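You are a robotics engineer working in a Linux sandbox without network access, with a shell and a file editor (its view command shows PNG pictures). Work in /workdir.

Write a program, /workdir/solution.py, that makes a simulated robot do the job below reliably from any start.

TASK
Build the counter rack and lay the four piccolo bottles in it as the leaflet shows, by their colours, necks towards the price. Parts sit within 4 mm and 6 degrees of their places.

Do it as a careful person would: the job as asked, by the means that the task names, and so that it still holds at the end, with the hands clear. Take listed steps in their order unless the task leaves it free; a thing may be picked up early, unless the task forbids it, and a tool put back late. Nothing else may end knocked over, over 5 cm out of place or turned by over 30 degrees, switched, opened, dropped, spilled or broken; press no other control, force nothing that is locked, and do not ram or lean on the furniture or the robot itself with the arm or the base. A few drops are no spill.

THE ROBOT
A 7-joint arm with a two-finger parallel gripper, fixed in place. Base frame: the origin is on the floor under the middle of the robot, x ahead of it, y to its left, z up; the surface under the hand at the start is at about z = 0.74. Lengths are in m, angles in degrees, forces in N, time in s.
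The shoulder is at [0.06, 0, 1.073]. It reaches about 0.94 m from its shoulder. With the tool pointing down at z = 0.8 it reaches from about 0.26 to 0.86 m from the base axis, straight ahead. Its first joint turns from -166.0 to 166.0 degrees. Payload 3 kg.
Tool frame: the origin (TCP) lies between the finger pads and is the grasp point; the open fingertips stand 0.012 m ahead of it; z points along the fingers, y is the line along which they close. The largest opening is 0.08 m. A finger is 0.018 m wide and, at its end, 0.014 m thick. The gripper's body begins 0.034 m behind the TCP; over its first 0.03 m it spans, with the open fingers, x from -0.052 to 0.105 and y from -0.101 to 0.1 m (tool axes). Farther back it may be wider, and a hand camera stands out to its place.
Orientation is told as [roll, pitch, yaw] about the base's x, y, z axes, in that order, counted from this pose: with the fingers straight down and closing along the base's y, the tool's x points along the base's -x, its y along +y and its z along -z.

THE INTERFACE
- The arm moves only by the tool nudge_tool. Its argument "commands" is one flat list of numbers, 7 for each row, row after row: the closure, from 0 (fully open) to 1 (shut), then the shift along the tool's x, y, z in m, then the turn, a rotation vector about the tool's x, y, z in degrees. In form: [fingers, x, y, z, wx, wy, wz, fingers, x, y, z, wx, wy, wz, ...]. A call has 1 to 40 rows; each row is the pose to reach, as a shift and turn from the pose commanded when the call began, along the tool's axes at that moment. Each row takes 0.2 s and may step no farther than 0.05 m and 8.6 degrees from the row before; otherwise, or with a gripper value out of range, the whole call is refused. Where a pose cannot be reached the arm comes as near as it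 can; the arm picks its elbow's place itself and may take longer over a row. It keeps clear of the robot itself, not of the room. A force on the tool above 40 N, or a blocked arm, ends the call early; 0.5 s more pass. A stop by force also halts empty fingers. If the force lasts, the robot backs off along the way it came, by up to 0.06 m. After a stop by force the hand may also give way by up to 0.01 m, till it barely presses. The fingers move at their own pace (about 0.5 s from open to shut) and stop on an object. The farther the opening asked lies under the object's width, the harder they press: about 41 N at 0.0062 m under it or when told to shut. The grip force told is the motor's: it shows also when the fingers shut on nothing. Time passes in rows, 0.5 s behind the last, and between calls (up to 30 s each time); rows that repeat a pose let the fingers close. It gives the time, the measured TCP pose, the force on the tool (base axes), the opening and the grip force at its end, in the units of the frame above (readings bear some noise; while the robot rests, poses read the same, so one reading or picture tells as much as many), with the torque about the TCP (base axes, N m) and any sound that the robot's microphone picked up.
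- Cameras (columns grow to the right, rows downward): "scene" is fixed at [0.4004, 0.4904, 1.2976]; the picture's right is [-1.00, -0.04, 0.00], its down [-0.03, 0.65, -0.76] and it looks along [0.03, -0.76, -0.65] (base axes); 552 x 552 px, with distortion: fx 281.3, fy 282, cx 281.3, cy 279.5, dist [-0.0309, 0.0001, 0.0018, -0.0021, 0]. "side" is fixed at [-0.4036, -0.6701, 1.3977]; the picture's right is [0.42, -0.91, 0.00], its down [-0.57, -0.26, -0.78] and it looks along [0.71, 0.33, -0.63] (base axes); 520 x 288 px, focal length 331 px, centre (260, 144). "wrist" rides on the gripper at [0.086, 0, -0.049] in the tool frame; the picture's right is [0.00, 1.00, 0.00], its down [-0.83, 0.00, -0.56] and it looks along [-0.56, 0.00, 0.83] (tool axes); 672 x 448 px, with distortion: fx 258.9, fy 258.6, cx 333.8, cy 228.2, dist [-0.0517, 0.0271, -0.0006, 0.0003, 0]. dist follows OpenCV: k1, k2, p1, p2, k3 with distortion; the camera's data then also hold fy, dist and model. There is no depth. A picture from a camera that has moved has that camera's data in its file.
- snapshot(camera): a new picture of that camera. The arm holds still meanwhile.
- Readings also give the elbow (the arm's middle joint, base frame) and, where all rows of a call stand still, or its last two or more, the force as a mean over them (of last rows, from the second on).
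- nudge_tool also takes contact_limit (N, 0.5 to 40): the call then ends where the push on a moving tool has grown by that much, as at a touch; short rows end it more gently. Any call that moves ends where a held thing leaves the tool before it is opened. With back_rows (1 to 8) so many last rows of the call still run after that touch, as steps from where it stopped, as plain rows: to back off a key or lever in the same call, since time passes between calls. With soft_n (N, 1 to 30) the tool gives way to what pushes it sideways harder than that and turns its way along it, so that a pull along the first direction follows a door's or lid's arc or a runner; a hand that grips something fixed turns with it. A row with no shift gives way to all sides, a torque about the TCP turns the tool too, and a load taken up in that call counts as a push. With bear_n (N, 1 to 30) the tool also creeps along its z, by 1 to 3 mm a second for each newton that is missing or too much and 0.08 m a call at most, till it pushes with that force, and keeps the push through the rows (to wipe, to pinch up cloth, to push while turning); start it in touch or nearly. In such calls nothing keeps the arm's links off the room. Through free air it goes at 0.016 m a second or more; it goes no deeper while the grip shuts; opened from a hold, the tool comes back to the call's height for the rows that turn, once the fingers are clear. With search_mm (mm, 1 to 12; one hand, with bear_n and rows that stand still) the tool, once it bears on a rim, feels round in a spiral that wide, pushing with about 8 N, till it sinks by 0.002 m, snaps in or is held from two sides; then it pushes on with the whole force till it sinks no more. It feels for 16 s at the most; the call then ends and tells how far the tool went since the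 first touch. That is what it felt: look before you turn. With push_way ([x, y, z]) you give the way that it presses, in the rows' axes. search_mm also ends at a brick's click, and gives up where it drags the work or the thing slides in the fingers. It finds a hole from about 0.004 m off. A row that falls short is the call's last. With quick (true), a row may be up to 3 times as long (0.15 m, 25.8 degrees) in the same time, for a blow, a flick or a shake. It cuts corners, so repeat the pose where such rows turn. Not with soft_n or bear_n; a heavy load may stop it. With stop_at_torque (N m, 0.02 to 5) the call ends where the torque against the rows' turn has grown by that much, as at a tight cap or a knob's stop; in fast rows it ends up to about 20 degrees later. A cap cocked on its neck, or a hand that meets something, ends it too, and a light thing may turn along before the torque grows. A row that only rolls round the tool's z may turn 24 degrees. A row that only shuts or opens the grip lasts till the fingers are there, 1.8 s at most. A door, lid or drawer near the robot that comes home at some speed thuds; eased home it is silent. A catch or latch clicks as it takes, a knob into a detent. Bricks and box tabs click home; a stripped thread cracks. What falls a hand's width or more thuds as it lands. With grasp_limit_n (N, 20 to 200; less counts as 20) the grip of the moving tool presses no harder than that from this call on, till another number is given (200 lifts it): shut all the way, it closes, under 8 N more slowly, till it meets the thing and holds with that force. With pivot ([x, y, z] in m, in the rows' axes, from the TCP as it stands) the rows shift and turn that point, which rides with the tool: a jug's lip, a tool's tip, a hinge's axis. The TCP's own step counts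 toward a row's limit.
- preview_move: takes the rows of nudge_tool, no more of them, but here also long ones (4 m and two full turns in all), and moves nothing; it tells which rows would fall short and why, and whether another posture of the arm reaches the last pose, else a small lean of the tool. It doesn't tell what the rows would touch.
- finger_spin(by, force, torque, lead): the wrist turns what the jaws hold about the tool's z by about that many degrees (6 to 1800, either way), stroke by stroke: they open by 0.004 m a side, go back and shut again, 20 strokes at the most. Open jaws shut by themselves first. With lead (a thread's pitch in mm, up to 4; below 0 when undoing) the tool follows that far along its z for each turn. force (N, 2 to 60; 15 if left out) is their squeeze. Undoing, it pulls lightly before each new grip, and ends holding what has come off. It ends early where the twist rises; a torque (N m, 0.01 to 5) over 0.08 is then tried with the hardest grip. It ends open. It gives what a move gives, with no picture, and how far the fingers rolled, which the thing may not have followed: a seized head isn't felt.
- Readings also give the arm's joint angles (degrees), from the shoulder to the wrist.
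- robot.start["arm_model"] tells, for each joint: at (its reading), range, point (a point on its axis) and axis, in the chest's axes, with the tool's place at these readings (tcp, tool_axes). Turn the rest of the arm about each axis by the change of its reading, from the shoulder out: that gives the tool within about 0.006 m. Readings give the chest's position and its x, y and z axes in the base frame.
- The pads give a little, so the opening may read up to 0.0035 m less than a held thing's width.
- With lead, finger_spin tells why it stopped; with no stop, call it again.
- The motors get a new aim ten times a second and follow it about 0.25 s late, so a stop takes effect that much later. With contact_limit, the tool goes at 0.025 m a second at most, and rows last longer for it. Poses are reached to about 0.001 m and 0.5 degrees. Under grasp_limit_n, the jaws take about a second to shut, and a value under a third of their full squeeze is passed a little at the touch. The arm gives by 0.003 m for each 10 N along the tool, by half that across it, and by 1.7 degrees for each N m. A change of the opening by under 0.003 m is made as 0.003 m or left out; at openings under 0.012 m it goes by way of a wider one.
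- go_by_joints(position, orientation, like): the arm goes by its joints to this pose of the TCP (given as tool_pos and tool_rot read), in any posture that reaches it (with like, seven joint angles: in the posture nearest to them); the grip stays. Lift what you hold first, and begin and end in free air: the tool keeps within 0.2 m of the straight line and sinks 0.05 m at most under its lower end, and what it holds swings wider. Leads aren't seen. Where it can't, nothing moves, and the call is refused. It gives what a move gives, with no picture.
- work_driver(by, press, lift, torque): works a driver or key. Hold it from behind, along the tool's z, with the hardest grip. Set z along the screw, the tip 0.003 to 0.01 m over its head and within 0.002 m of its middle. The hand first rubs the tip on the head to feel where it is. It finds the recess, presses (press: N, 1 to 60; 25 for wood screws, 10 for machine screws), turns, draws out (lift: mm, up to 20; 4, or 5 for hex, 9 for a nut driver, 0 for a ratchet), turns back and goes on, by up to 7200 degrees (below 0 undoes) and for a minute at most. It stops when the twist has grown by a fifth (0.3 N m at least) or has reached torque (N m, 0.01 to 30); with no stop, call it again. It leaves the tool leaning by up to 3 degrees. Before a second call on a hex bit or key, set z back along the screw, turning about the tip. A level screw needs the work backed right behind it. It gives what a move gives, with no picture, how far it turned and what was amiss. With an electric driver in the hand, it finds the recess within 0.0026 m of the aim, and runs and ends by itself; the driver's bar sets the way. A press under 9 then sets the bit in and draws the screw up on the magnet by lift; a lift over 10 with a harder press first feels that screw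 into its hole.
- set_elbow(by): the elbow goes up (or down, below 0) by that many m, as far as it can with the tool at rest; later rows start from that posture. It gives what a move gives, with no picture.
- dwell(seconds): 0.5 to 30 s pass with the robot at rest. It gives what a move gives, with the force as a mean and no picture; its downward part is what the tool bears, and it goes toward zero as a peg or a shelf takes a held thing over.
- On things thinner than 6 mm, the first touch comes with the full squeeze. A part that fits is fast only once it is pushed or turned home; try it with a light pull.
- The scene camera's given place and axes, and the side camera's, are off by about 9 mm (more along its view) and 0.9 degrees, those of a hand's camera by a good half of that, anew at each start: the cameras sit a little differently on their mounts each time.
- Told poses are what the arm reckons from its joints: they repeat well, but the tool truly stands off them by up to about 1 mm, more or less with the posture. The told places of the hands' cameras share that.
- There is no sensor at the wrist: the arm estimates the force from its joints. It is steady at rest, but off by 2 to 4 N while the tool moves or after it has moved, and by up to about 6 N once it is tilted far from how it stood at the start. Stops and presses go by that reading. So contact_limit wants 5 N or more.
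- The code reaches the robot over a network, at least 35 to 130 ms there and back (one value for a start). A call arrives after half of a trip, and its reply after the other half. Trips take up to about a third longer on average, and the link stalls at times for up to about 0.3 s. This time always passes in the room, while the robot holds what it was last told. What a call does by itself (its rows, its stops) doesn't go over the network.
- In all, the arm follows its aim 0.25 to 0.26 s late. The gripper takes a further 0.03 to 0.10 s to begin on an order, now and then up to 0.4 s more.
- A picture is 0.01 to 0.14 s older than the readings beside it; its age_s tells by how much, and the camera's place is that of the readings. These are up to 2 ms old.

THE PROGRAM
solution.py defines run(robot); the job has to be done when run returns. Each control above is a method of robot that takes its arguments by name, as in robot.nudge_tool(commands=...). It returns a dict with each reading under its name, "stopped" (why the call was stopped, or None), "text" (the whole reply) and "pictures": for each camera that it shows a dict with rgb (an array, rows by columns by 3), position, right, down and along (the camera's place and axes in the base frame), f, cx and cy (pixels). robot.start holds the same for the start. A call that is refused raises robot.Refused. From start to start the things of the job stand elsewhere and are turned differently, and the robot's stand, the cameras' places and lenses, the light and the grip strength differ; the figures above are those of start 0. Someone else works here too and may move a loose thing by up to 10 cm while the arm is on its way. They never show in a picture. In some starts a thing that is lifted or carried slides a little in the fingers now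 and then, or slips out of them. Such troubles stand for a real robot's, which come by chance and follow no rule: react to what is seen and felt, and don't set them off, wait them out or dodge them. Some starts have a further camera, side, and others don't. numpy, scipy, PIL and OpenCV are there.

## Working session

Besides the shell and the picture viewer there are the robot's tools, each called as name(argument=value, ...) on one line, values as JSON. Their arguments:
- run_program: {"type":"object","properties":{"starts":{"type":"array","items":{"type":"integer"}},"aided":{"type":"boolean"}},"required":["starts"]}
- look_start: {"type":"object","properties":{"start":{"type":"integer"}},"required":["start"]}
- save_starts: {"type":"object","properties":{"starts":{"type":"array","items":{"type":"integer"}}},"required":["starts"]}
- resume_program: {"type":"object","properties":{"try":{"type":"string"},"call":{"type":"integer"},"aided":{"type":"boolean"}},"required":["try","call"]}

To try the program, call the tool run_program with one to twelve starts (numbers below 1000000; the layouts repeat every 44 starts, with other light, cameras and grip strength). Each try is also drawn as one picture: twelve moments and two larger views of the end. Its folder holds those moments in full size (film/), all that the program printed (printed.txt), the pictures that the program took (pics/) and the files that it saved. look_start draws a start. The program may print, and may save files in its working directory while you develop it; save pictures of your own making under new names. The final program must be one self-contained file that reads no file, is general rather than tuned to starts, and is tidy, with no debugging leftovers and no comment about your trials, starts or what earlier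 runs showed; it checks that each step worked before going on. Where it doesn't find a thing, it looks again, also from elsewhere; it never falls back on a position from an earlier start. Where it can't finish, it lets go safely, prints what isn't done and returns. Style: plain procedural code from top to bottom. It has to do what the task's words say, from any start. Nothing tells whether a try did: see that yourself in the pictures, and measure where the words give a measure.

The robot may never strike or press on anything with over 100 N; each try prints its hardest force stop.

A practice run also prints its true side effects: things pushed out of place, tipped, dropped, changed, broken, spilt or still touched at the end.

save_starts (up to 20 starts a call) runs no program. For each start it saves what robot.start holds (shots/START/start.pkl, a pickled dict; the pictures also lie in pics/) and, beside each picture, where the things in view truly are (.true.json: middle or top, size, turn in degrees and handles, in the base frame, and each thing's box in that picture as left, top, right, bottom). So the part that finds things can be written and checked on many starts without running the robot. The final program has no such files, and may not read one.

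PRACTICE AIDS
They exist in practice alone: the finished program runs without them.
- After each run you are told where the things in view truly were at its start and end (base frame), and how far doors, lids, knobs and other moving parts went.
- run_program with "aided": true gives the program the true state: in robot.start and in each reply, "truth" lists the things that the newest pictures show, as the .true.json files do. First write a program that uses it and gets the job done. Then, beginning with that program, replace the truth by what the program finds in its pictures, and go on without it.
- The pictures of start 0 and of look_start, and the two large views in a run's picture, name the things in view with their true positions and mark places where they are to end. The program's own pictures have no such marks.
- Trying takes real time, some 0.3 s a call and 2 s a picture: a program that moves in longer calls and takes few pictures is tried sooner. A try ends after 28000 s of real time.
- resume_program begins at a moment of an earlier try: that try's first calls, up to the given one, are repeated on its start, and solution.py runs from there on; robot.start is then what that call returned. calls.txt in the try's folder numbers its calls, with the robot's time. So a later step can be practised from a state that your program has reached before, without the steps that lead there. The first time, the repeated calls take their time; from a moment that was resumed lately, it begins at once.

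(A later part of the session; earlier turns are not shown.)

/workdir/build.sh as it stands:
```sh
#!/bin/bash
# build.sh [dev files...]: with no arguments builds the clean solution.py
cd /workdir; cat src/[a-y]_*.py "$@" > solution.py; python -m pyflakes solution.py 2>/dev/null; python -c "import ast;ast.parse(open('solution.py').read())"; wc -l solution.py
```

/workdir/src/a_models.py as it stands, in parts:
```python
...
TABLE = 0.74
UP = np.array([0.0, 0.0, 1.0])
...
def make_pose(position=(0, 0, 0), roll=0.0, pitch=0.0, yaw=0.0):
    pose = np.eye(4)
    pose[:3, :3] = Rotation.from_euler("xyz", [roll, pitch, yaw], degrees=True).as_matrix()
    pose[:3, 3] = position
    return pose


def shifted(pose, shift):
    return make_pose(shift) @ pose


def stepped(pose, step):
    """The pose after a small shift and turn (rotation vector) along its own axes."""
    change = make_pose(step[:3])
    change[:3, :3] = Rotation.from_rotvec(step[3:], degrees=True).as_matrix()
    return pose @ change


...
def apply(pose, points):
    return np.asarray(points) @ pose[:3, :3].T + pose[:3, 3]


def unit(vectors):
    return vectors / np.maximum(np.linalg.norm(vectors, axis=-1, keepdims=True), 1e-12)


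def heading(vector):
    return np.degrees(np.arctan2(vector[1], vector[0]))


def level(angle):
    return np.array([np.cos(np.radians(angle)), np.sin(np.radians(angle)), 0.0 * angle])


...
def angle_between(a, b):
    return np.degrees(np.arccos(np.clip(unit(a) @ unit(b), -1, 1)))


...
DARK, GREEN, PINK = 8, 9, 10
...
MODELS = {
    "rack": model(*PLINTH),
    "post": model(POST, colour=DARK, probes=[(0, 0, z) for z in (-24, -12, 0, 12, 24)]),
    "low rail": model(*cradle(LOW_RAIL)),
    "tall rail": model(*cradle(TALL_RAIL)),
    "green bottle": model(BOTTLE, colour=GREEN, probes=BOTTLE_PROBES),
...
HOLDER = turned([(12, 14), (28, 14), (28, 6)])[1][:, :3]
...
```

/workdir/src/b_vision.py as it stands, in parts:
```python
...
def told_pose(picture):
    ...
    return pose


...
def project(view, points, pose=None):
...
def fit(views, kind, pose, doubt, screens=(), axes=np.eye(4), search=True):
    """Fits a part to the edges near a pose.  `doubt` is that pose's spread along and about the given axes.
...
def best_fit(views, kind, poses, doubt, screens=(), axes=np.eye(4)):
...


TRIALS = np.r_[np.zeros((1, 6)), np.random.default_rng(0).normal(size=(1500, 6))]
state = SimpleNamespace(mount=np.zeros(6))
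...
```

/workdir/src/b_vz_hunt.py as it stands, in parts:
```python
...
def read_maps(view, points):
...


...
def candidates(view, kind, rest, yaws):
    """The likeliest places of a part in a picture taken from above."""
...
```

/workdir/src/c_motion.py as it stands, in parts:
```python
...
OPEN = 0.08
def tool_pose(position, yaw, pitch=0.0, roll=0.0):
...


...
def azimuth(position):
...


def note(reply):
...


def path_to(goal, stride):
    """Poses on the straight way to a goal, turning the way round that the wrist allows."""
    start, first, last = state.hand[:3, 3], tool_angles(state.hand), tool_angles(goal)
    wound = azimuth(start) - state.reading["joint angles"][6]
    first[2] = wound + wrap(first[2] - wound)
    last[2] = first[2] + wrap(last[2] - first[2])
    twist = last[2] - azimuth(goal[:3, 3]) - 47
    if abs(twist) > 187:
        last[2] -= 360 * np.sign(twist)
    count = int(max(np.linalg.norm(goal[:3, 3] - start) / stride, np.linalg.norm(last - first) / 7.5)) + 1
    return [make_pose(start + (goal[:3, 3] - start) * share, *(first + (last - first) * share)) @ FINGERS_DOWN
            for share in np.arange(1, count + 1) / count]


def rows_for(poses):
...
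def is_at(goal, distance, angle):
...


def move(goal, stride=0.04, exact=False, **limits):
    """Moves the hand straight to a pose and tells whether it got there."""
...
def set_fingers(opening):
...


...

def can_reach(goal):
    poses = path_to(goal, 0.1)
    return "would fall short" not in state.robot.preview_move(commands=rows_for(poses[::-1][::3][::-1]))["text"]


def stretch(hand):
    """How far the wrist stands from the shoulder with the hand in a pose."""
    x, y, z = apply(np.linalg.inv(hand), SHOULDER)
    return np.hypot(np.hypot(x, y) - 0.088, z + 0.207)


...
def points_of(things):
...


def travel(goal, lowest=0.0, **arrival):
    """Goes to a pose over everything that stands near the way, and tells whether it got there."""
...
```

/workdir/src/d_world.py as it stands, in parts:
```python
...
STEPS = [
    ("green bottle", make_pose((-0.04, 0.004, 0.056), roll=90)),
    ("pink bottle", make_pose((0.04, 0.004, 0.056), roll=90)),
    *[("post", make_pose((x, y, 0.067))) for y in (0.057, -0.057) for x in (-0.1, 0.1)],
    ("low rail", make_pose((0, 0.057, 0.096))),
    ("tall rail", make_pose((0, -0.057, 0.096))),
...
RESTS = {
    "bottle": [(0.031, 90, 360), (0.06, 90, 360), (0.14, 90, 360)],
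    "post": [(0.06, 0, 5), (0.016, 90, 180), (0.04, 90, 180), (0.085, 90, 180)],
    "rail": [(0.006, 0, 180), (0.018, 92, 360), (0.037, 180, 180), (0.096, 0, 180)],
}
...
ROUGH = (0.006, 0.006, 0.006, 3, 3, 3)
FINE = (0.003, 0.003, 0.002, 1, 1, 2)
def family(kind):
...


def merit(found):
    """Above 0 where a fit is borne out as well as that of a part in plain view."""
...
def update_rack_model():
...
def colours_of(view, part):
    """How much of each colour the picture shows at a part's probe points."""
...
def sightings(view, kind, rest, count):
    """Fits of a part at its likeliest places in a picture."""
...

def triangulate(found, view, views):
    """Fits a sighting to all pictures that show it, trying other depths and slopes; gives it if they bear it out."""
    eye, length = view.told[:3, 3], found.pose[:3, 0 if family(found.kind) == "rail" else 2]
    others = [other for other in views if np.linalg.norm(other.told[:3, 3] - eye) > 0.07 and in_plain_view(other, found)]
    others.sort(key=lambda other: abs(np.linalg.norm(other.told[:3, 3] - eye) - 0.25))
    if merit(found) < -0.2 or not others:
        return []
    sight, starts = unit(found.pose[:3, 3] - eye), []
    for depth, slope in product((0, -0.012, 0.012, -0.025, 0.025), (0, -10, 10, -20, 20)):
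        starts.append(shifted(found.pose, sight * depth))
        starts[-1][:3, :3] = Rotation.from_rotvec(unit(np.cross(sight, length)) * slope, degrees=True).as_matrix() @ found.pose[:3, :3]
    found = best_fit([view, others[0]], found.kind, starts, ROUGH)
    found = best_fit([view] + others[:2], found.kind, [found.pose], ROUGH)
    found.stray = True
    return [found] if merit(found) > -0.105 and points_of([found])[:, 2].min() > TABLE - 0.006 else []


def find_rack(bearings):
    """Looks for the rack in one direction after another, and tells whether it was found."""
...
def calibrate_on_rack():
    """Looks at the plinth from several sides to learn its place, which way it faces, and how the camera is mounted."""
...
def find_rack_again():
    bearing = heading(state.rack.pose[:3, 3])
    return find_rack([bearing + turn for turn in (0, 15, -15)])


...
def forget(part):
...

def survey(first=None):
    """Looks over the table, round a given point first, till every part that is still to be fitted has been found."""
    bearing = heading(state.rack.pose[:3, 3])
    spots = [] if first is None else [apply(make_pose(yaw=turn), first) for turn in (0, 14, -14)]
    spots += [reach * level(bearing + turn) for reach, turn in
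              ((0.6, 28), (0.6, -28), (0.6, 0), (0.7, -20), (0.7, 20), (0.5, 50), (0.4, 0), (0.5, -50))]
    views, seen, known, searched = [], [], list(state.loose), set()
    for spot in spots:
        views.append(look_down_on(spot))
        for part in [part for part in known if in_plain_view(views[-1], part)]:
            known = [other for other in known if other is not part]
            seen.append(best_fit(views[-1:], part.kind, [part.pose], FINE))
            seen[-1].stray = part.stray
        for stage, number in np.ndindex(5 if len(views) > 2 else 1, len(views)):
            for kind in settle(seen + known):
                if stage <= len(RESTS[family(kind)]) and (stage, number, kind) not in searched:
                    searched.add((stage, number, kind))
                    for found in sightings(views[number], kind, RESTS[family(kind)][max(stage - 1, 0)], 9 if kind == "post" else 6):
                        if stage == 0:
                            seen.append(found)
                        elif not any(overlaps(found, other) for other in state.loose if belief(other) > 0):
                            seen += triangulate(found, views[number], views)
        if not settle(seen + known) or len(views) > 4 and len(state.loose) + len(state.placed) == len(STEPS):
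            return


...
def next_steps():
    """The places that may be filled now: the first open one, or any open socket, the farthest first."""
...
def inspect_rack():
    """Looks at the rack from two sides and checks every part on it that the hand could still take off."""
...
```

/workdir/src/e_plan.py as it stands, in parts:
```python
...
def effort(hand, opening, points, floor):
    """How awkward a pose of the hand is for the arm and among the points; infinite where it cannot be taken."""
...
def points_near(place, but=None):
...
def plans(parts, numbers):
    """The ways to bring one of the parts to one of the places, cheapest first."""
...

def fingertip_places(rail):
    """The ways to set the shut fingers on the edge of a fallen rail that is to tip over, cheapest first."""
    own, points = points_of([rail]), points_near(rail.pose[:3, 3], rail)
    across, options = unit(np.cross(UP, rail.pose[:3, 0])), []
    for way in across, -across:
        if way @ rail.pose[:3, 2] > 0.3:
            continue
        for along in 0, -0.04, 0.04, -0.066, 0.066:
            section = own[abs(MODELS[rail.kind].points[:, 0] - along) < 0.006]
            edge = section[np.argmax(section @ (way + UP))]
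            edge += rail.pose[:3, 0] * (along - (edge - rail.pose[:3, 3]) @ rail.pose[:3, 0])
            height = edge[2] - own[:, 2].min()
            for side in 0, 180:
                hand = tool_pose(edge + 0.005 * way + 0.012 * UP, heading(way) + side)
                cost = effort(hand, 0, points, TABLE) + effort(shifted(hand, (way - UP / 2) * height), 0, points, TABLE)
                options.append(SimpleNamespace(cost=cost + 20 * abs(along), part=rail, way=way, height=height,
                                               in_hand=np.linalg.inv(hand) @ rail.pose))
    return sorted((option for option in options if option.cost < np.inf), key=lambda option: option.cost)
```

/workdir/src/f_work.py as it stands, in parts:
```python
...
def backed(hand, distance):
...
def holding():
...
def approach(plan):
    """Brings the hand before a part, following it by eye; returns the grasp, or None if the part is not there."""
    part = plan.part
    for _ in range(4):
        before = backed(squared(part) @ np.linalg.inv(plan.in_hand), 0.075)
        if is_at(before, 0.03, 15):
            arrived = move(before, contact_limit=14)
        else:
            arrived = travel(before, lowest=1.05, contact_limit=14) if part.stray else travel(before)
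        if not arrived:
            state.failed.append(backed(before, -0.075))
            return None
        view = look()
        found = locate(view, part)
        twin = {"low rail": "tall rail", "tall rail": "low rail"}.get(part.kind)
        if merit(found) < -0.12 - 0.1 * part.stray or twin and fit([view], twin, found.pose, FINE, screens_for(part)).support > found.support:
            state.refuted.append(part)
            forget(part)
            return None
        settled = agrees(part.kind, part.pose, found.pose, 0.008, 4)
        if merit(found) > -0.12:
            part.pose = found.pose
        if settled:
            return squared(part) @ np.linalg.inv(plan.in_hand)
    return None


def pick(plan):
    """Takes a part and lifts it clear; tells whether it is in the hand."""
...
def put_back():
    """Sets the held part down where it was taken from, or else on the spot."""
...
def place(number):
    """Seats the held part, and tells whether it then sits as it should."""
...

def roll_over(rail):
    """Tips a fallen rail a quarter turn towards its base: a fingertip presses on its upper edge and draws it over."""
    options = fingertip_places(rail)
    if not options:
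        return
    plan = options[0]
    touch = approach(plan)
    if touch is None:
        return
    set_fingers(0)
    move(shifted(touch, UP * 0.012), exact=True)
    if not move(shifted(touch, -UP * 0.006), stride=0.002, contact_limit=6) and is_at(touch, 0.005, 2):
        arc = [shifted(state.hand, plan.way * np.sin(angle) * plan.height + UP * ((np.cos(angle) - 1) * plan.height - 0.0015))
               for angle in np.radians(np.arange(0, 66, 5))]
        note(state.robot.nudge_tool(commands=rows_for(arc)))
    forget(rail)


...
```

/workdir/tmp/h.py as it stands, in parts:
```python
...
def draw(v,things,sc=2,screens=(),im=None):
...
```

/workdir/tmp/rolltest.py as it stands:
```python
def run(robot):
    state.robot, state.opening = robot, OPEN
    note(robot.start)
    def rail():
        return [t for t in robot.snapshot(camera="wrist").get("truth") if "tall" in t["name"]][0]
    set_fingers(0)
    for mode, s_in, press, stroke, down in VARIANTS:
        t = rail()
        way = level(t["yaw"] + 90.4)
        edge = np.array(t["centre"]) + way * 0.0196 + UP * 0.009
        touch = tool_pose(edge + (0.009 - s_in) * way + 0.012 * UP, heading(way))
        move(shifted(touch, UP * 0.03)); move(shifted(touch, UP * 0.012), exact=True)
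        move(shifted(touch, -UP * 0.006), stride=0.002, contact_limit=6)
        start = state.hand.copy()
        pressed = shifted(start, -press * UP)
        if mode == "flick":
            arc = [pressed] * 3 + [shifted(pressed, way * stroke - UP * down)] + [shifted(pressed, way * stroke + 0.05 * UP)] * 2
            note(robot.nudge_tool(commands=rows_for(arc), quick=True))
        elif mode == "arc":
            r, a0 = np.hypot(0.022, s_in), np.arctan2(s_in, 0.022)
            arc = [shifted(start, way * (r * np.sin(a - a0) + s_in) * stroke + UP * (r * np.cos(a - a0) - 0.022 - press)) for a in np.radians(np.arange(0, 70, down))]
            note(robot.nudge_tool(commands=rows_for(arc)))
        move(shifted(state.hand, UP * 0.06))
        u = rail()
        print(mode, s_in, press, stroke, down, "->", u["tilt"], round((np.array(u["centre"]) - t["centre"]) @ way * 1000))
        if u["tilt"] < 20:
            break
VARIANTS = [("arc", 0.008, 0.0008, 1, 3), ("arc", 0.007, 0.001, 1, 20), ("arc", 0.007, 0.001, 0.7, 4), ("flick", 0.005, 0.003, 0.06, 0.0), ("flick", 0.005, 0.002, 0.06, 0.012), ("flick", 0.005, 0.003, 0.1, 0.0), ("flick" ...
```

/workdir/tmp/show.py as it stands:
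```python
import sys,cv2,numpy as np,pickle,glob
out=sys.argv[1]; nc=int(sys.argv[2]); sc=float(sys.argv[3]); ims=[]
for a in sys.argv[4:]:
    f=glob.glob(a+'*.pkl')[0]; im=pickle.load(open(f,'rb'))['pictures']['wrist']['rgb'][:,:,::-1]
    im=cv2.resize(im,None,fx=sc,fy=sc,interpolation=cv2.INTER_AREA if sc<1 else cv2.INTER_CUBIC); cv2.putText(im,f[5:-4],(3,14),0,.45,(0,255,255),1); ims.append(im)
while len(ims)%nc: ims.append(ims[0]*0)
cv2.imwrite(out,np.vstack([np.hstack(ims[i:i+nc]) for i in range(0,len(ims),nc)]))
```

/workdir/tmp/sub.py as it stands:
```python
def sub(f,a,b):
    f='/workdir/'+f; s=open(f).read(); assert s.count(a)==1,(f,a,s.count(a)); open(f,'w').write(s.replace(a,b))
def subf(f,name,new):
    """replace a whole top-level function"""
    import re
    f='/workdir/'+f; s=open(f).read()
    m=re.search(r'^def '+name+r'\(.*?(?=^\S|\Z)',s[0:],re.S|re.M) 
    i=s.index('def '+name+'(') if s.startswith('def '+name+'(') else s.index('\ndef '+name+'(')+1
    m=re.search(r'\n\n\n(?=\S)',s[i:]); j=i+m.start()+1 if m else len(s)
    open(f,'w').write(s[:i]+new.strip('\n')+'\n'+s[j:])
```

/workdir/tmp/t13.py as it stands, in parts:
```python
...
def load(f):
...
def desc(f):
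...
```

resume_program(try="014_start59", call=340, aided=true)

```text
start 59: the program ran to its end; ended at 564 s after 43 calls; force stops 0; side effects: none; picture: runs/019_start59/film.png
truly, at the start (base frame, m): rack plinth middle [0.374, 0.396, 0.767], turned 125.0 degrees; rack post middle [0.614, 0.265, 0.798], turned -50.0 degrees; rack post middle [0.653, 0.219, 0.798], turned -50.0 degrees; rack post middle [0.692, 0.173, 0.798], turned -50.0 degrees; rack post middle [0.731, 0.128, 0.798], turned -50.0 degrees; low cradle rail middle [0.604, 0.138, 0.762], turned -50.0 degrees; tall cradle rail middle [0.535, 0.08, 0.768], turned -50.0 degrees; piccolo bottle middle [0.11, 0.574, 0.775], turned 53.0 degrees; piccolo bottle middle [0.066, 0.514, 0.775], turned 53.0 degrees; piccolo bottle middle [0.154, 0.633, 0.775], turned 53.0 degrees; piccolo bottle middle [0.198, 0.693, 0.775], turned 53.0 degrees; parts board middle [0.133, 0.601, 0.747], turned -37.0 degrees
truly, at the end (base frame, m): rack plinth middle [0.374, 0.396, 0.767], turned 125.0 degrees; rack post middle [0.362, 0.51, 0.807], turned -25.0 degrees; rack post middle [0.478, 0.347, 0.807], turned -6.0 degrees; rack post middle [0.27, 0.444, 0.807], turned 30.0 degrees; rack post middle [0.385, 0.281, 0.807], turned 3.0 degrees; low cradle rail middle [0.328, 0.363, 0.849], turned 125.0 degrees; tall cradle rail middle [0.526, 0.094, 0.768], turned -48.0 degrees; piccolo bottle middle [0.11, 0.574, 0.775], turned 53.0 degrees; piccolo bottle middle [0.066, 0.514, 0.775], turned 53.0 degrees; piccolo bottle middle [0.349, 0.427, 0.796], turned 125.0 degrees; piccolo bottle middle [0.395, 0.362, 0.796], turned 125.0 degrees; parts board middle [0.596, 0.132,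 0.754], turned -50.0 degrees
arc 0.008 0.0008 1 3 -> 90 1
arc 0.007 0.001 1 20 -> 90 -3
arc 0.007 0.001 0.7 4 -> 90 -4
flick 0.005 0.003 0.06 0.0 -> 90 3
flick 0.005 0.002 0.06 0.012 -> 0 32
```

```bash
cd /workdir; python - <<'EOF'
s=open('tmp/rolltest.py').read()
s=s.replace('''        if u["tilt"] < 20:
            break
''','''        if u["tilt"] < 20:
            way = level(u["yaw"] + 90.4)
            p = tool_pose(np.array(u["centre"]) + way * 0.022 + UP * 0.026, heading(way))
            move(shifted(p, UP * 0.04)); move(p); move(shifted(p, -way * 0.035 - UP * 0.003), stride=0.004); move(shifted(state.hand, UP * 0.06))
            if rail()["tilt"] < 20:
                print("stays up"); break
''')
s=s[:s.index('VARIANTS = ')]+'VARIANTS = [("flick", s, p, st, d) for st, d in ((0.06, 0.012), (0.048, 0.012), (0.07, 0.01)) for s, p in ((0.005, 0.002), (0.003, 0.002), (0.007, 0.002), (0.005, 0.001))]\n'
open('tmp/rolltest.py','w').write(s)
EOF
./build.sh tmp/rolltest.py
```

```text
1172 solution.py
```

resume_program(try="014_start59", call=340, aided=true)

```text
start 59: the program ran to its end; ended at 632 s after 108 calls; force stops 0; side effects: none; picture: runs/020_start59/film.png
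truly, at the start (base frame, m): rack plinth middle [0.374, 0.396, 0.767], turned 125.0 degrees; rack post middle [0.614, 0.265, 0.798], turned -50.0 degrees; rack post middle [0.653, 0.219, 0.798], turned -50.0 degrees; rack post middle [0.692, 0.173, 0.798], turned -50.0 degrees; rack post middle [0.731, 0.128, 0.798], turned -50.0 degrees; low cradle rail middle [0.604, 0.138, 0.762], turned -50.0 degrees; tall cradle rail middle [0.535, 0.08, 0.768], turned -50.0 degrees; piccolo bottle middle [0.11, 0.574, 0.775], turned 53.0 degrees; piccolo bottle middle [0.066, 0.514, 0.775], turned 53.0 degrees; piccolo bottle middle [0.154, 0.633, 0.775], turned 53.0 degrees; piccolo bottle middle [0.198, 0.693, 0.775], turned 53.0 degrees; parts board middle [0.133, 0.601, 0.747], turned -37.0 degrees
truly, at the end (base frame, m): rack plinth middle [0.374, 0.396, 0.767], turned 125.0 degrees; rack post middle [0.362, 0.51, 0.807], turned -25.0 degrees; rack post middle [0.478, 0.347, 0.807], turned -6.0 degrees; rack post middle [0.27, 0.444, 0.807], turned 30.0 degrees; rack post middle [0.385, 0.281, 0.807], turned 3.0 degrees; low cradle rail middle [0.328, 0.363, 0.849], turned 125.0 degrees; tall cradle rail middle [0.516, 0.085, 0.762], turned -49.0 degrees; piccolo bottle middle [0.11, 0.574, 0.775], turned 53.0 degrees; piccolo bottle middle [0.066, 0.514, 0.775], turned 53.0 degrees; piccolo bottle middle [0.349, 0.427, 0.796], turned 125.0 degrees; piccolo bottle middle [0.395, 0.362, 0.796], turned 125.0 degrees; parts board middle [0.596, 0.132, 0.754], turned -50.0 degrees; leaflet middle [0.641, 0.579, 0.873], turned -34.0 degrees
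flick 0.005 0.002 0.06 0.012 -> 90 1
flick 0.003 0.002 0.06 0.012 -> 90 1
flick 0.007 0.002 0.06 0.012 -> 90 0
flick 0.005 0.001 0.06 0.012 -> 90 1
flick 0.005 0.002 0.048 0.012 -> 90 0
flick 0.003 0.002 0.048 0.012 -> 90 1
flick 0.007 0.002 0.048 0.012 -> 1 31
flick 0.005 0.001 0.048 0.012 -> 90 -1
flick 0.005 0.002 0.07 0.01 -> 90 6
flick 0.003 0.002 0.07 0.01 -> 90 1
flick 0.007 0.002 0.07 0.01 -> 90 1
flick 0.005 0.001 0.07 0.01 -> 90 6
```

```bash
cd /workdir; cat > tmp/rolltest.py <<'EOF'


def run(robot):
    state.robot, state.opening = robot, OPEN
    note(robot.start)
    def rail():
        return [t for t in robot.snapshot(camera="wrist").get("truth") if "tall" in t["name"]][0]
    for mode, h, extra in VARIANTS:
        t = rail()
        way = level(t["yaw"] + 90.4)
        pivot = np.array(t["centre"]) + way * 0.0196 - UP * 0.013
        set_fingers(0.06 if mode == "pad" else 0)
        tip = pivot - way * 0.038 + UP * h
        hand = tool_pose(tip + 0.012 * UP + way * {"pad": 0.03, "side": -0.009, "back": -0.014}[mode], heading(way) + (0 if mode == "side" else -90))
        move(shifted(hand, UP * 0.04 - way * 0.005)); move(shifted(hand, -way * 0.005), exact=True)
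        arc = [shifted(hand, way * s) for s in (-0.002, 0.001, 0.004)]
        for a in range(0, 68, 3):
            at = pivot + Rotation.from_rotvec(np.cross(UP, way) * a, degrees=True).apply(tip - pivot)
            arc.append(shifted(hand, at - tip + way * (0.004 + extra * min(a / 30, 1))))
        note(robot.nudge_tool(commands=rows_for(arc)))
        move(shifted(state.hand, UP * 0.06))
        u = rail()
        print(mode, h, extra, "->", u["tilt"], round((np.array(u["centre"]) - t["centre"]) @ way * 1000))
        if u["tilt"] < 20:
            set_fingers(0)
            way = level(u["yaw"] + 90.4)
            p = tool_pose(np.array(u["centre"]) + way * 0.022 + UP * 0.026, heading(way))
            move(shifted(p, UP * 0.04)); move(p); move(shifted(p, -way * 0.035 - UP * 0.003), stride=0.004); move(shifted(state.hand, UP * 0.06))
            if rail()["tilt"] < 20:
                print("stays up"); break
VARIANTS = [("pad", 0.018, 0.005), ("pad", 0.016, 0.005), ("pad", 0.02, 0.005), ("pad", 0.012, 0.005), ("side", 0.018, 0.005), ("back", 0.018, 0.005)]
EOF
./build.sh tmp/rolltest.py
```

```text
1169 solution.py
```

resume_program(try="014_start59", call=340, aided=true)

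```text
start 59: the program ran to its end; ended at 591 s after 49 calls; force stops 0; side effects: none; picture: runs/021_start59/film.png
truly, at the start (base frame, m): rack plinth middle [0.374, 0.396, 0.767], turned 125.0 degrees; rack post middle [0.614, 0.265, 0.798], turned -50.0 degrees; rack post middle [0.653, 0.219, 0.798], turned -50.0 degrees; rack post middle [0.692, 0.173, 0.798], turned -50.0 degrees; rack post middle [0.731, 0.128, 0.798], turned -50.0 degrees; low cradle rail middle [0.604, 0.138, 0.762], turned -50.0 degrees; tall cradle rail middle [0.535, 0.08, 0.768], turned -50.0 degrees; piccolo bottle middle [0.11, 0.574, 0.775], turned 53.0 degrees; piccolo bottle middle [0.066, 0.514, 0.775], turned 53.0 degrees; piccolo bottle middle [0.154, 0.633, 0.775], turned 53.0 degrees; piccolo bottle middle [0.198, 0.693, 0.775], turned 53.0 degrees; parts board middle [0.133, 0.601, 0.747], turned -37.0 degrees
truly, at the end (base frame, m): rack plinth middle [0.374, 0.396, 0.767], turned 125.0 degrees; rack post middle [0.362, 0.51, 0.807], turned -25.0 degrees; rack post middle [0.478, 0.347, 0.807], turned -6.0 degrees; rack post middle [0.27, 0.444, 0.807], turned 30.0 degrees; rack post middle [0.385, 0.281, 0.807], turned 3.0 degrees; low cradle rail middle [0.328, 0.363, 0.849], turned 125.0 degrees; tall cradle rail middle [0.541, 0.112, 0.762], turned -47.0 degrees; piccolo bottle middle [0.11, 0.574, 0.775], turned 53.0 degrees; piccolo bottle middle [0.066, 0.514, 0.775], turned 53.0 degrees; piccolo bottle middle [0.349, 0.427, 0.796], turned 125.0 degrees; piccolo bottle middle [0.395, 0.362, 0.796], turned 125.0 degrees; parts board middle [0.596, 0.132, 0.754], turned -50.0 degrees
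pad 0.018 0.005 -> 90 8
pad 0.016 0.005 -> 90 10
pad 0.02 0.005 -> 90 6
pad 0.012 0.005 -> 90 13
side 0.018 0.005 -> 90 8
back 0.018 0.005 -> 90 7
```

```bash
cd /workdir; cat > tmp/rolltest.py <<'EOF'


def run(robot):
    state.robot, state.opening = robot, OPEN
    note(robot.start)
    def rail():
        return [t for t in robot.snapshot(camera="wrist").get("truth") if "tall" in t["name"]][0]
    set_fingers(0)
    for s_in, cap, press, step in VARIANTS:
        t = rail()
        way = level(t["yaw"] + 90.4)
        edge = np.array(t["centre"]) + way * 0.0196 + UP * 0.009
        touch = tool_pose(edge + (0.009 - s_in) * way + 0.012 * UP, heading(way))
        move(shifted(touch, UP * 0.03)); move(shifted(touch, UP * 0.012), exact=True)
        move(shifted(touch, -UP * 0.006), stride=0.002, contact_limit=6)
        start = state.hand.copy()
        corner = start[:3, 3] - 0.012 * UP - 0.009 * way
        pivot = corner + s_in * way - 0.022 * UP
        arc = []
        for angle in range(0, 68, step):
            turn = Rotation.from_rotvec(np.cross(UP, way) * angle, degrees=True)
            lean = make_pose(pivot + turn.apply(corner - pivot) - press * UP)
            lean[:3, :3] = Rotation.from_rotvec(np.cross(UP, way) * min(angle, cap), degrees=True).as_matrix()
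            arc.append(lean @ shifted(start, -corner))
        stop = note(robot.nudge_tool(commands=rows_for(arc)))["stopped"]
        move(shifted(state.hand, UP * 0.06))
        u = rail()
        print(s_in, cap, press, step, "->", u["tilt"], round((np.array(u["centre"]) - t["centre"]) @ way * 1000), stop or "")
        if u["tilt"] < 20:
            way = level(u["yaw"] + 90.4)
            p = tool_pose(np.array(u["centre"]) + way * 0.022 + UP * 0.026, heading(way))
            move(shifted(p, UP * 0.04)); move(p); move(shifted(p, -way * 0.035 - UP * 0.003), stride=0.004); move(shifted(state.hand, UP * 0.06))
            if rail()["tilt"] < 20:
                print("stays up"); break
VARIANTS = [(s, cap, 0.0018, st) for st in (4, 8) for cap in (25, 42) for s in (0.008, 0.0105, 0.013)]
EOF
./build.sh tmp/rolltest.py
```

```text
1173 solution.py
```

resume_program(try="014_start59", call=340, aided=true)

```text
start 59: the program ran to its end; ended at 556 s after 31 calls; force stops 0; side effects: none; picture: runs/022_start59/film.png
truly, at the start (base frame, m): rack plinth middle [0.374, 0.396, 0.767], turned 125.0 degrees; rack post middle [0.614, 0.265, 0.798], turned -50.0 degrees; rack post middle [0.653, 0.219, 0.798], turned -50.0 degrees; rack post middle [0.692, 0.173, 0.798], turned -50.0 degrees; rack post middle [0.731, 0.128, 0.798], turned -50.0 degrees; low cradle rail middle [0.604, 0.138, 0.762], turned -50.0 degrees; tall cradle rail middle [0.535, 0.08, 0.768], turned -50.0 degrees; piccolo bottle middle [0.11, 0.574, 0.775], turned 53.0 degrees; piccolo bottle middle [0.066, 0.514, 0.775], turned 53.0 degrees; piccolo bottle middle [0.154, 0.633, 0.775], turned 53.0 degrees; piccolo bottle middle [0.198, 0.693, 0.775], turned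 53.0 degrees; parts board middle [0.133, 0.601, 0.747], turned -37.0 degrees
truly, at the end (base frame, m): rack plinth middle [0.374, 0.396, 0.767], turned 125.0 degrees; rack post middle [0.362, 0.51, 0.807], turned -25.0 degrees; rack post middle [0.478, 0.347, 0.807], turned -6.0 degrees; rack post middle [0.27, 0.444, 0.807], turned 30.0 degrees; rack post middle [0.385, 0.281, 0.807], turned 3.0 degrees; low cradle rail middle [0.328, 0.363, 0.849], turned 125.0 degrees; tall cradle rail middle [0.5, 0.071, 0.768], turned -48.0 degrees; piccolo bottle middle [0.11, 0.574, 0.775], turned 53.0 degrees; piccolo bottle middle [0.066, 0.514, 0.775], turned 53.0 degrees; piccolo bottle middle [0.349, 0.427, 0.796], turned 125.0 degrees; piccolo bottle middle [0.395, 0.362, 0.796], turned 125.0 degrees; parts board middle [0.596, 0.132, 0.754], turned -50.0 degrees
0.008 25 0.0018 4 -> 90 1 
0.0105 25 0.0018 4 -> 23 21 
0.013 25 0.0018 4 -> 0 2 
stays up
```

```bash
cd /workdir/tmp; cat > ed.py <<'EOF'
from sub import *
subf('src/e_plan.py','fingertip_places','''
def fingertip_places(rail, cover):
    """The ways to set the shut fingers on a fallen rail, so far over the edge that it is to tip over; cheapest first."""
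    own, points = points_of([rail]), points_near(rail.pose[:3, 3], rail)
    across, options = unit(np.cross(UP, rail.pose[:3, 0])), []
    for way, along, side in product((across, -across), (0, -0.04, 0.04, -0.066, 0.066), (0, 180)):
        section = own[abs(MODELS[rail.kind].points[:, 0] - along) < 0.006]
        edge = section[np.argmax(section @ (way + UP))]
        edge += rail.pose[:3, 0] * (along - (edge - rail.pose[:3, 3]) @ rail.pose[:3, 0])
        height = edge[2] - own[:, 2].min()
        hand = tool_pose(edge + (0.009 - cover) * way + 0.012 * UP, heading(way) + side)
        cost = 20 * abs(along) + sum(effort(pose, 0, points, TABLE) for pose in tipping_arc(hand, way, cover, height)[::8])
        if cost < np.inf and way @ rail.pose[:3, 2] < 0.3:
            options.append(SimpleNamespace(cost=cost, part=rail, way=way, height=height, in_hand=np.linalg.inv(hand) @ rail.pose))
    return sorted(options, key=lambda option: option.cost)
''')
sub('src/e_plan.py','def fingertip_places(','''def tipping_arc(hand, way, cover, height):
    """Poses of fingertips that keep pressing on a part while it turns over its lower edge; at first they turn with it."""
    corner = hand[:3, 3] - 0.012 * UP - 0.009 * way
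    pivot, poses = corner + cover * way - height * UP, []
    for angle in range(0, 68, 4):
        turn, lean = (stepped(np.eye(4), np.r_[0, 0, 0, np.cross(UP, way) * by]) for by in (angle, min(angle, 25)))
        poses.append(shifted(lean @ shifted(hand, -corner), pivot + apply(turn, corner - pivot) - 0.0018 * UP))
    return poses


def fingertip_places(''')
subf('src/f_work.py','roll_over','''
def roll_over(rail):
    """Tips a fallen rail a quarter turn towards its base, and tries again while it is seen lying as before."""
    for cover in 0.011, 0.01, 0.012, 0.009, 0.0105:
        options = fingertip_places(rail, cover)
        touch = approach(options[0]) if options else None
        if touch is None:
            break
        set_fingers(0)
        move(shifted(touch, UP * 0.012), exact=True)
        if not move(shifted(touch, -UP * 0.006), stride=0.002, contact_limit=6) and is_at(touch, 0.005, 2):
            note(state.robot.nudge_tool(commands=rows_for(tipping_arc(state.hand, options[0].way, cover, options[0].height))))
        move(shifted(state.hand, UP * 0.06))
        move(backed(touch, 0.075))
        set_fingers(OPEN)
    forget(rail)
''')
sub('src/c_motion.py','''    count = int(max(np.linalg.norm(goal[:3, 3] - start) / stride, np.linalg.norm(last - first) / 7.5)) + 1
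''','''    roll, pitch, yaw = abs(last - first)
    count = int(max(np.linalg.norm(goal[:3, 3] - start) / stride, np.hypot(roll + yaw, pitch) / 7.5)) + 1
''')
sub('src/d_world.py','''(0.04, 90, 180), (0.085, 90, 180)],''','''(0.04, 90, 180), (0.058, 32, 360), (0.085, 90, 180)],''')
sub('src/d_world.py','np.ndindex(5 if len(views) > 2','np.ndindex(6 if len(views) > 2')
EOF
python ed.py; cd ..; W=150; grep -n 'TRUTH rack post' runs/014_start58/log.txt | cut -c1-100 | head -20; grep -n 'DROP\|> survey\|> pick' runs/014_start58/log.txt | cut -c1-140 | head -30
```

```text
202:  TRUTH rack post [0.558, 0.404, 0.807] -80.0 0 22
239:  TRUTH rack post [0.765, 0.213, 0.8] -60.0 31 20
634:  TRUTH rack post [0.533, 0.293, 0.807] -77.0 0 23
671:  TRUTH rack post [0.763, 0.211, 0.799] -59.0 33 3
672:  TRUTH rack post [-0.9, -0.302, 0.01] -146.0 90 1744
678:  TRUTH rack post [-0.924, -0.318, 0.01] 34.0 90 29
37: > survey
55: > pick plan 8.6 #0 o0.061 green bottle(236.4 724.5 771.7 | 90.7 -0.0 53.4) m+0.12/79 inhand(20.0 0.0 0.0 | -90.0 8.0 -90.0)
105: > pick plan 8.5 #1 o0.061 pink bottle(102.6 545.0 774.1 | 89.9 -0.2 53.2) m+0.12/99 inhand(20.0 0.0 0.0 | -90.0 0.0 -90.0)
158: > pick plan 2.3 #3 o0.036 post(696.2 290.7 801.8 | 0.5 -0.2 0.0) m+0.16/45 inhand(0.0 -0.0 17.0 | -180.0 0.0 -75.0)
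210: > pick plan 2.9 #5 o0.036 post(781.0 207.2 802.5 | -0.1 -0.7 0.0) m+0.13/43 inhand(-0.0 0.0 17.0 | -180.0 0.0 -90.0)
231: DROP 5 0.02 0.03
236: > survey [0.78 0.21 0.87]
337: > pick plan 1.1 #5 o0.036 post(614.3 246.7 800.2 | -0.0 0.3 -0.0) m-0.08/46 inhand(-0.0 0.0 17.0 | -180.0 0.0 -75.0)
377: > survey [0.61 0.25 0.89]
551: > pick plan 2.3 #5 o0.036 post(739.8 249.1 799.1 | -0.0 -0.3 -0.0) m+0.14/43 inhand(0.0 0.0 17.0 | -180.0 0.0 -75.0)
567: > survey [0.74 0.25 0.91]
592: > pick plan 2.8 #5 o0.036 post(739.4 248.4 802.2 | 0.6 -0.1 0.0) m+0.14/46 inhand(0.0 0.0 17.0 | 180.0 0.0 -30.0)
642: > pick plan 6.2 #2 o0.036 post(825.2 167.3 800.7 | -0.3 -0.4 -0.0) m+0.14/52 inhand(-0.0 0.0 17.0 | 180.0 0.0 -75.0)
663: DROP 2 0.023 0.05
668: > survey [0.81 0.18 0.87]
775: > survey [ 0.53 -0.1   1.09]
891: > survey [ 0.53 -0.1   1.09]
994: > pick plan 3.5 #2 o0.036 post(633.3 520.0 805.7 | -0.9 -0.7 0.0) m-0.08/38 inhand(0.0 0.0 17.0 | -180.0 0.0 -75.0)
1002: > survey [0.63 0.52 0.9 ]
1120: > survey [ 0.53 -0.1   1.09]
1227: > pick plan 5.7 #2 o0.036 post(619.3 20.7 801.7 | 0.7 0.6 0.0) m-0.10/44 inhand(0.0 0.0 17.0 | -180.0 0.0 -75.0)
1235: > survey [0.62 0.02 0.89]
1340: > survey [ 0.53 -0.1   1.09]
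1444: > survey [ 0.53 -0.1   1.08]
1560: > survey [ 0.53 -0.1   1.08]
1662: > survey [ 0.53 -0.1   1.09]
1762: > survey [ 0.53 -0.1   1.08]
```

```bash
cd /workdir; export OMP_NUM_THREADS=1; sed -n '236,336p' runs/014_start58/log.txt | grep ' pic ' | tr -s ' ' | tr '\n' ' '; cat > tmp/t15.py <<'EOF'
from t13 import *
ns=list(map(int,sys.argv[2].split(',')))
vs=[load(f'runs/{sys.argv[1]}/{n:03d}.pkl') for n in ns]
print([(t['centre'],t['tilt'],t['yaw']) for t in vs[0].truth if 'post' in t['name']])
for v in vs[:3]:
    t=time.time()
    for f in sightings(v,'post',RESTS['post'][int(sys.argv[3])],9):
        g=triangulate(f,v,vs)
        if g: print(desc(f),'->',desc(g[0]))
    print('t',round(time.time()-t,1))
EOF

```

```text
 [123] pic 29  [125] pic 30  [127] pic 31  [130] pic 32  [132] pic 33 
```

```bash
cd /workdir; export OMP_NUM_THREADS=1; PYTHONPATH=tmp python tmp/t15.py 014_start58 29,30,31,32,33 3;  PYTHONPATH=tmp python tmp/t15.py 014_start58 29,30,31,32,33 0; python tmp/show.py tmp/a.png 2 0.8 runs/014_start58/029 runs/014_start58/031
```

```text
Traceback (most recent call last):
  File "/workdir/tmp/t15.py", line 1, in <module>
    from t13 import *
  File "/workdir/tmp/t13.py", line 1, in <module>
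    from h import *
  File "/workdir/tmp/h.py", line 2, in <module>
    import numpy as np,cv2
ModuleNotFoundError: No module named 'cv2'
Traceback (most recent call last):
  File "/workdir/tmp/t15.py", line 1, in <module>
    from t13 import *
  File "/workdir/tmp/t13.py", line 1, in <module>
    from h import *
  File "/workdir/tmp/h.py", line 2, in <module>
    import numpy as np,cv2
ModuleNotFoundError: No module named 'cv2'
```

View /workdir/tmp/a.png

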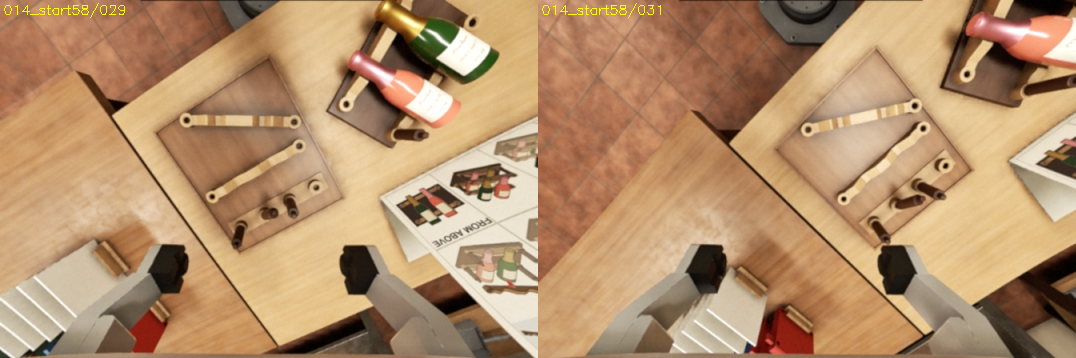

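```bash
cd /workdir; export OMP_NUM_THREADS=1; python tmp/t15.py 014_start58 29,30,31,32,33 3;  python tmp/t15.py 014_start58 29,30,31,32,33 0
```

```text
[([0.558, 0.404, 0.807], 0, -80.0), ([0.741, 0.25, 0.798], 0, -44.0), ([0.765, 0.213, 0.8], 31, -60.0), ([0.827, 0.166, 0.798], 0, -44.0)]
t 2.7
[737.3 250.2 800.8] tilt 58.2 head 168 m-0.15/52 -> [737.8 250.  797.6] tilt 83.8 head 177 m-0.03/138
t 3.8
[755.1 232.7 799.2] tilt 58.1 head 71 m-0.12/41 -> [757.3 228.8 804.7] tilt 55.7 head 58 m-0.10/128
t 4.4
[([0.558, 0.404, 0.807], 0, -80.0), ([0.741, 0.25, 0.798], 0, -44.0), ([0.765, 0.213, 0.8], 31, -60.0), ([0.827, 0.166, 0.798], 0, -44.0)]
[739.8 249.8 800. ] tilt 89.8 head 108 m+0.14/42 -> [739.9 249.8 800. ] tilt 89.9 head 137 m+0.15/135
[823.7 166.4 802.8] tilt 89.5 head 166 m+0.14/43 -> [826.  166.4 799.3] tilt 89.5 head 149 m+0.18/113
t 2.0
[740.5 249.6 799.2] tilt 89.6 head 109 m+0.17/44 -> [739.9 249.8 799.9] tilt 89.8 head 176 m+0.15/136
[825.  166.9 800.4] tilt 89.5 head 132 m+0.15/50 -> [826.  166.3 799. ] tilt 89.3 head 153 m+0.17/114
t 4.5
[739.8 249.8 800.2] tilt 89.6 head 72 m+0.15/49 -> [739.9 249.8 800. ] tilt 89.9 head 141 m+0.15/135
t 1.1
```

```bash
cd /workdir; export OMP_NUM_THREADS=1; cat > tmp/t16.py <<'EOF'
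from t13 import *
vs=[load(f'runs/014_start58/{n:03d}.pkl') for n in (29,30,31,32,33)]
f=best_fit(vs[:3],'post',[make_pose((.765,.213,.8),31,0,y) for y in range(0,360,15)],ROUGH); print(desc(f), f.pose[:3,2])
ims=[]
for v in vs[:3]:
    g=fit([v],'post',f.pose,FINE,search=False); print(desc(g),colours_of(v,g)[DARK])
    c=candidates(v,'post',make_pose(UP*(TABLE+.058),32),range(0,360,5))
    print([(round(float(s),2),round(np.linalg.norm(p[:3,3]-f.pose[:3,3])*1000),round(angle_between(p[:3,2],f.pose[:3,2]))) for s,p in c[:12]])
    im=draw(v,[f],4); x,y=(project(v,f.pose[:3,3])*4).astype(int); ims.append(im[y-160:y+160,x-160:x+160])
cv2.imwrite('tmp/a.png',np.hstack(ims))
EOF
python tmp/t16.py
```

```text
[764.  212.6 800.5] tilt 59.6 head 165 m+0.05/130 [-0.488  0.132  0.863]
[763.6 212.8 800.4] tilt 59.6 head 165 m+0.08/42 0.91839087
[(0.51, 304, 50), (0.48, 87, 3), (0.4, 359, 62), (0.39, 438, 55), (0.39, 12, 28), (0.38, 281, 62), (0.36, 45, 28), (0.35, 67, 60), (0.33, 290, 39), (0.32, 356, 58), (0.32, 265, 23), (0.32, 250, 62)]
[764.1 212.5 800.6] tilt 59.7 head 165 m-0.03/40 0.8127705
[(0.57, 217, 23), (0.56, 452, 62), (0.56, 432, 62), (0.51, 431, 59), (0.48, 37, 6), (0.47, 93, 18), (0.43, 437, 61), (0.42, 8, 16), (0.41, 66, 58), (0.39, 52, 62), (0.39, 285, 52), (0.37, 429, 53)]
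[764.1 212.5 800.5] tilt 59.5 head 165 m+0.10/48 1.0
[(0.57, 135, 52), (0.55, 176, 53), (0.55, 234, 52), (0.48, 75, 55), (0.47, 93, 39), (0.47, 59, 39), (0.46, 81, 43), (0.45, 22, 41), (0.42, 86, 6), (0.35, 84, 28), (0.35, 276, 61), (0.34, 436, 61)]
```

View /workdir/tmp/a.png

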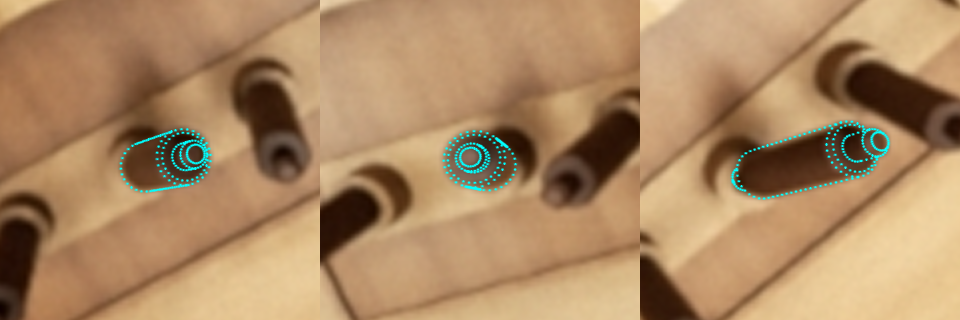

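```bash
cd /workdir/tmp; cat > ed.py <<'EOF'
from sub import *
sub('src/d_world.py','''(0.04, 90, 180), (0.058, 32, 360), (0.085, 90, 180)],''','''(0.04, 90, 180), (0.085, 90, 180)],''')
sub('src/d_world.py','np.ndindex(6 if len(views) > 2','np.ndindex(5 if len(views) > 2')
sub('src/d_world.py','def triangulate(','''def darkest_poses(place, views):
    """Poses of a post near a place, however it leans, in which it would cover dark pixels in all the pictures."""
    ends = np.array([[place, place]])
    for spread in 0.022, 0.009, 0.005, 0.003:
        ends = np.resize(ends, (len(TRIALS), 2, 3)) + spread * TRIALS.reshape(-1, 2, 3)
        middles, axes = ends.mean(1), unit(ends[:, 1] - ends[:, 0])
        probes = middles[:, None] + axes[:, None] * np.linspace(-0.04, 0.04, 11)[:, None]
        darkness = np.min([read_maps(view, probes)[DARK] for view in views], 0).mean(1)
        ends = probes[np.argsort(-darkness)[:20]][:, [0, -1]]
    return [make_pose((a + b) / 2, 0, angle_between(UP, b - a), heading(b - a)) for a, b in ends[::4]]


def triangulate(''')
sub('src/d_world.py','''    found = best_fit([view, others[0]], found.kind, starts, ROUGH)
''','''    if found.kind == "post":
        starts = starts[:15] + darkest_poses(found.pose[:3, 3], [view] + others[:3])
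    found = best_fit([view, others[0]], found.kind, starts, ROUGH)
''')
EOF
python ed.py; cd ..; export OMP_NUM_THREADS=1; for r in 0 1 2 3; do python tmp/t15.py 014_start58 29,30,31,32,33 $r | tail -n +2; echo; done
```

```text
[739.8 249.8 800. ] tilt 89.8 head 108 m+0.14/42 -> [739.9 249.8 800. ] tilt 89.9 head 137 m+0.15/135
[823.7 166.4 802.8] tilt 89.5 head 166 m+0.14/43 -> [826.  166.4 799.3] tilt 89.5 head 149 m+0.18/113
t 2.1
[740.5 249.6 799.2] tilt 89.6 head 109 m+0.17/44 -> [739.9 249.8 799.9] tilt 89.8 head 176 m+0.15/136
[825.  166.9 800.4] tilt 89.5 head 132 m+0.15/50 -> [826.  166.3 799. ] tilt 89.3 head 153 m+0.17/114
t 4.2
[739.8 249.8 800.2] tilt 89.6 head 72 m+0.15/49 -> [739.9 249.8 800. ] tilt 89.9 head 141 m+0.15/135
t 1.0

[748.6 255.  755.7] tilt 0.0 head 40 m-0.19/45 -> [739.9 249.9 800. ] tilt 89.8 head 19 m+0.15/134
t 1.7
[751.3 245.6 756.7] tilt 0.2 head 160 m-0.19/45 -> [739.9 249.8 799.9] tilt 89.8 head 2 m+0.15/136
[750.8 245.7 757.2] tilt 0.1 head 160 m-0.19/46 -> [739.9 249.8 799.9] tilt 89.7 head 9 m+0.14/136
t 3.8
[749.4 272.  755.5] tilt 0.5 head 60 m-0.16/48 -> [739.9 249.8 800. ] tilt 89.9 head 150 m+0.15/136
[842.  178.9 755.6] tilt 0.1 head 35 m-0.11/33 -> [826.  166.4 799.4] tilt 89.2 head 149 m+0.18/113
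t 2.0

[835.1 167.  780.4] tilt 0.2 head 10 m-0.19/45 -> [826.  166.4 799.3] tilt 89.3 head 156 m+0.18/114
[739.7 248.6 779. ] tilt 0.2 head 40 m-0.15/48 -> [739.9 249.8 800. ] tilt 89.8 head 170 m+0.15/134
t 3.1
[842.3 158.  782.1] tilt 0.1 head 154 m-0.19/49 -> [826.  166.3 799. ] tilt 89.1 head 157 m+0.17/113
t 3.0
[742.4 255.7 780.6] tilt 0.5 head 65 m-0.11/51 -> [739.9 249.8 800. ] tilt 89.8 head 154 m+0.15/134
[771.2 223.8 780.4] tilt 0.1 head 105 m-0.15/50 -> [763.8 212.9 800.6] tilt 60.3 head 167 m+0.03/130
[831.5 170.8 780.2] tilt 0.1 head 40 m-0.06/34 -> [826.  166.4 799.3] tilt 89.3 head 159 m+0.19/113
[834.6 173.4 779. ] tilt 0.1 head 31 m-0.14/34 -> [826.  166.4 799.3] tilt 89.3 head 152 m+0.19/113
t 3.6

t 3.2
[802.3 180.2 825.4] tilt 0.2 head 150 m-0.09/55 -> [826.1 166.3 798.9] tilt 89.4 head 150 m+0.17/113
t 1.5
[802.3 145.8 822. ] tilt 0.4 head 40 m-0.16/41 -> [826.  166.4 799.3] tilt 89.5 head 141 m+0.18/112
[729.9 223.9 824.4] tilt 0.4 head 69 m-0.15/57 -> [739.8 249.8 800.1] tilt 89.8 head 154 m+0.15/136
[754.8 195.4 826.4] tilt 0.4 head 100 m-0.19/57 -> [763.8 212.7 800.7] tilt 60.0 head 166 m+0.04/130
t 2.8
```

```bash
cd /workdir/tmp; cat > ed.py <<'EOF'
from sub import *
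subf('src/f_work.py','run','''
def rise_to(height):
    move(shifted(state.hand, UP * max(height - state.hand[2, 3], 0)))


def find_everything():
    """Finds the plinth and the loose parts, and tells whether the work can begin."""
    bearings = sorted((45, 0, -45), key=lambda bearing: abs(bearing - azimuth(state.hand[:3, 3]))) + [-22, 22, 70, -70]
    if not any(find_rack(bearings) and calibrate_on_rack() for _ in range(3)):
        return False
    survey()
    posts = [part for part in state.loose if part.kind == "post"]
    state.holders = np.concatenate([state.holders] + [HOLDER + [*post.pose[:2, 3], TABLE] for post in posts])
    return True


def build():
    """Works through the steps; after a setback it takes stock again and goes on from what it sees."""
    setbacks = 0
    while setbacks < 30 and (next_steps() or inspect_rack() and next_steps()):
        numbers = next_steps()
        parts = [part for part in state.loose if part.kind == STEPS[numbers[0]][0]]
        options = plans(parts, numbers)
        if options and pick(options[0]) and place(options[0].number):
            continue
        setbacks += 1 if options else 4
        if parts and not options and family(parts[0].kind) == "rail" and parts[0].pose[2, 2] < 0.8:
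            roll_over(parts[0])
        spot = state.hand[:3, 3]
        rise_to(0.95)
        set_fingers(OPEN)
        if np.linalg.norm((spot - state.rack.pose[:3, 3])[:2]) < 0.22 or not options:
            inspect_rack()
        if next_steps():
            survey(spot, aside=(0, 8, -8)[setbacks % 3])


def run(robot):
    state.robot, state.opening, state.mount = robot, OPEN, np.zeros(6)
    state.rack, state.held, state.placed, state.loose, state.refuted, state.failed = None, None, {}, [], [], []
    state.holders = np.zeros((0, 3))
    note(robot.start)
    state.lens = np.linalg.inv(state.hand) @ told_pose(robot.start["pictures"]["wrist"])
    update_rack_model()

    try:
        rise_to(1.08)
        if find_everything():
            build()
        else:
            print("The plinth was not found.")
    except robot.Refused as refusal:
        print("A move was refused:", refusal)
        if holding():
            put_back()
    rise_to(1.05)
    for number, (kind, _) in enumerate(STEPS):
        if number not in state.placed:
            print(f"Not done: step {number + 1}, a {kind}.")
''')
sub('src/d_world.py','def survey(first=None):','def survey(first=None, aside=0):')
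sub('src/d_world.py','''    bearing = heading(state.rack.pose[:3, 3])
    spots =''','''    bearing = heading(state.rack.pose[:3, 3]) + aside
    spots =''')
sub('src/f_work.py','''if part.stray else travel(before)''','''if part.stray or merit(part) < 0 else travel(before)''')
s=open('/workdir/src/c_motion.py').read(); i=s.index('def can_reach'); j=s.index('def stretch'); open('/workdir/src/c_motion.py','w').write(s[:i]+s[j:])
EOF
python ed.py; cd ..; ./build.sh tmp/devhook.py
```

```text
1246 solution.py
```

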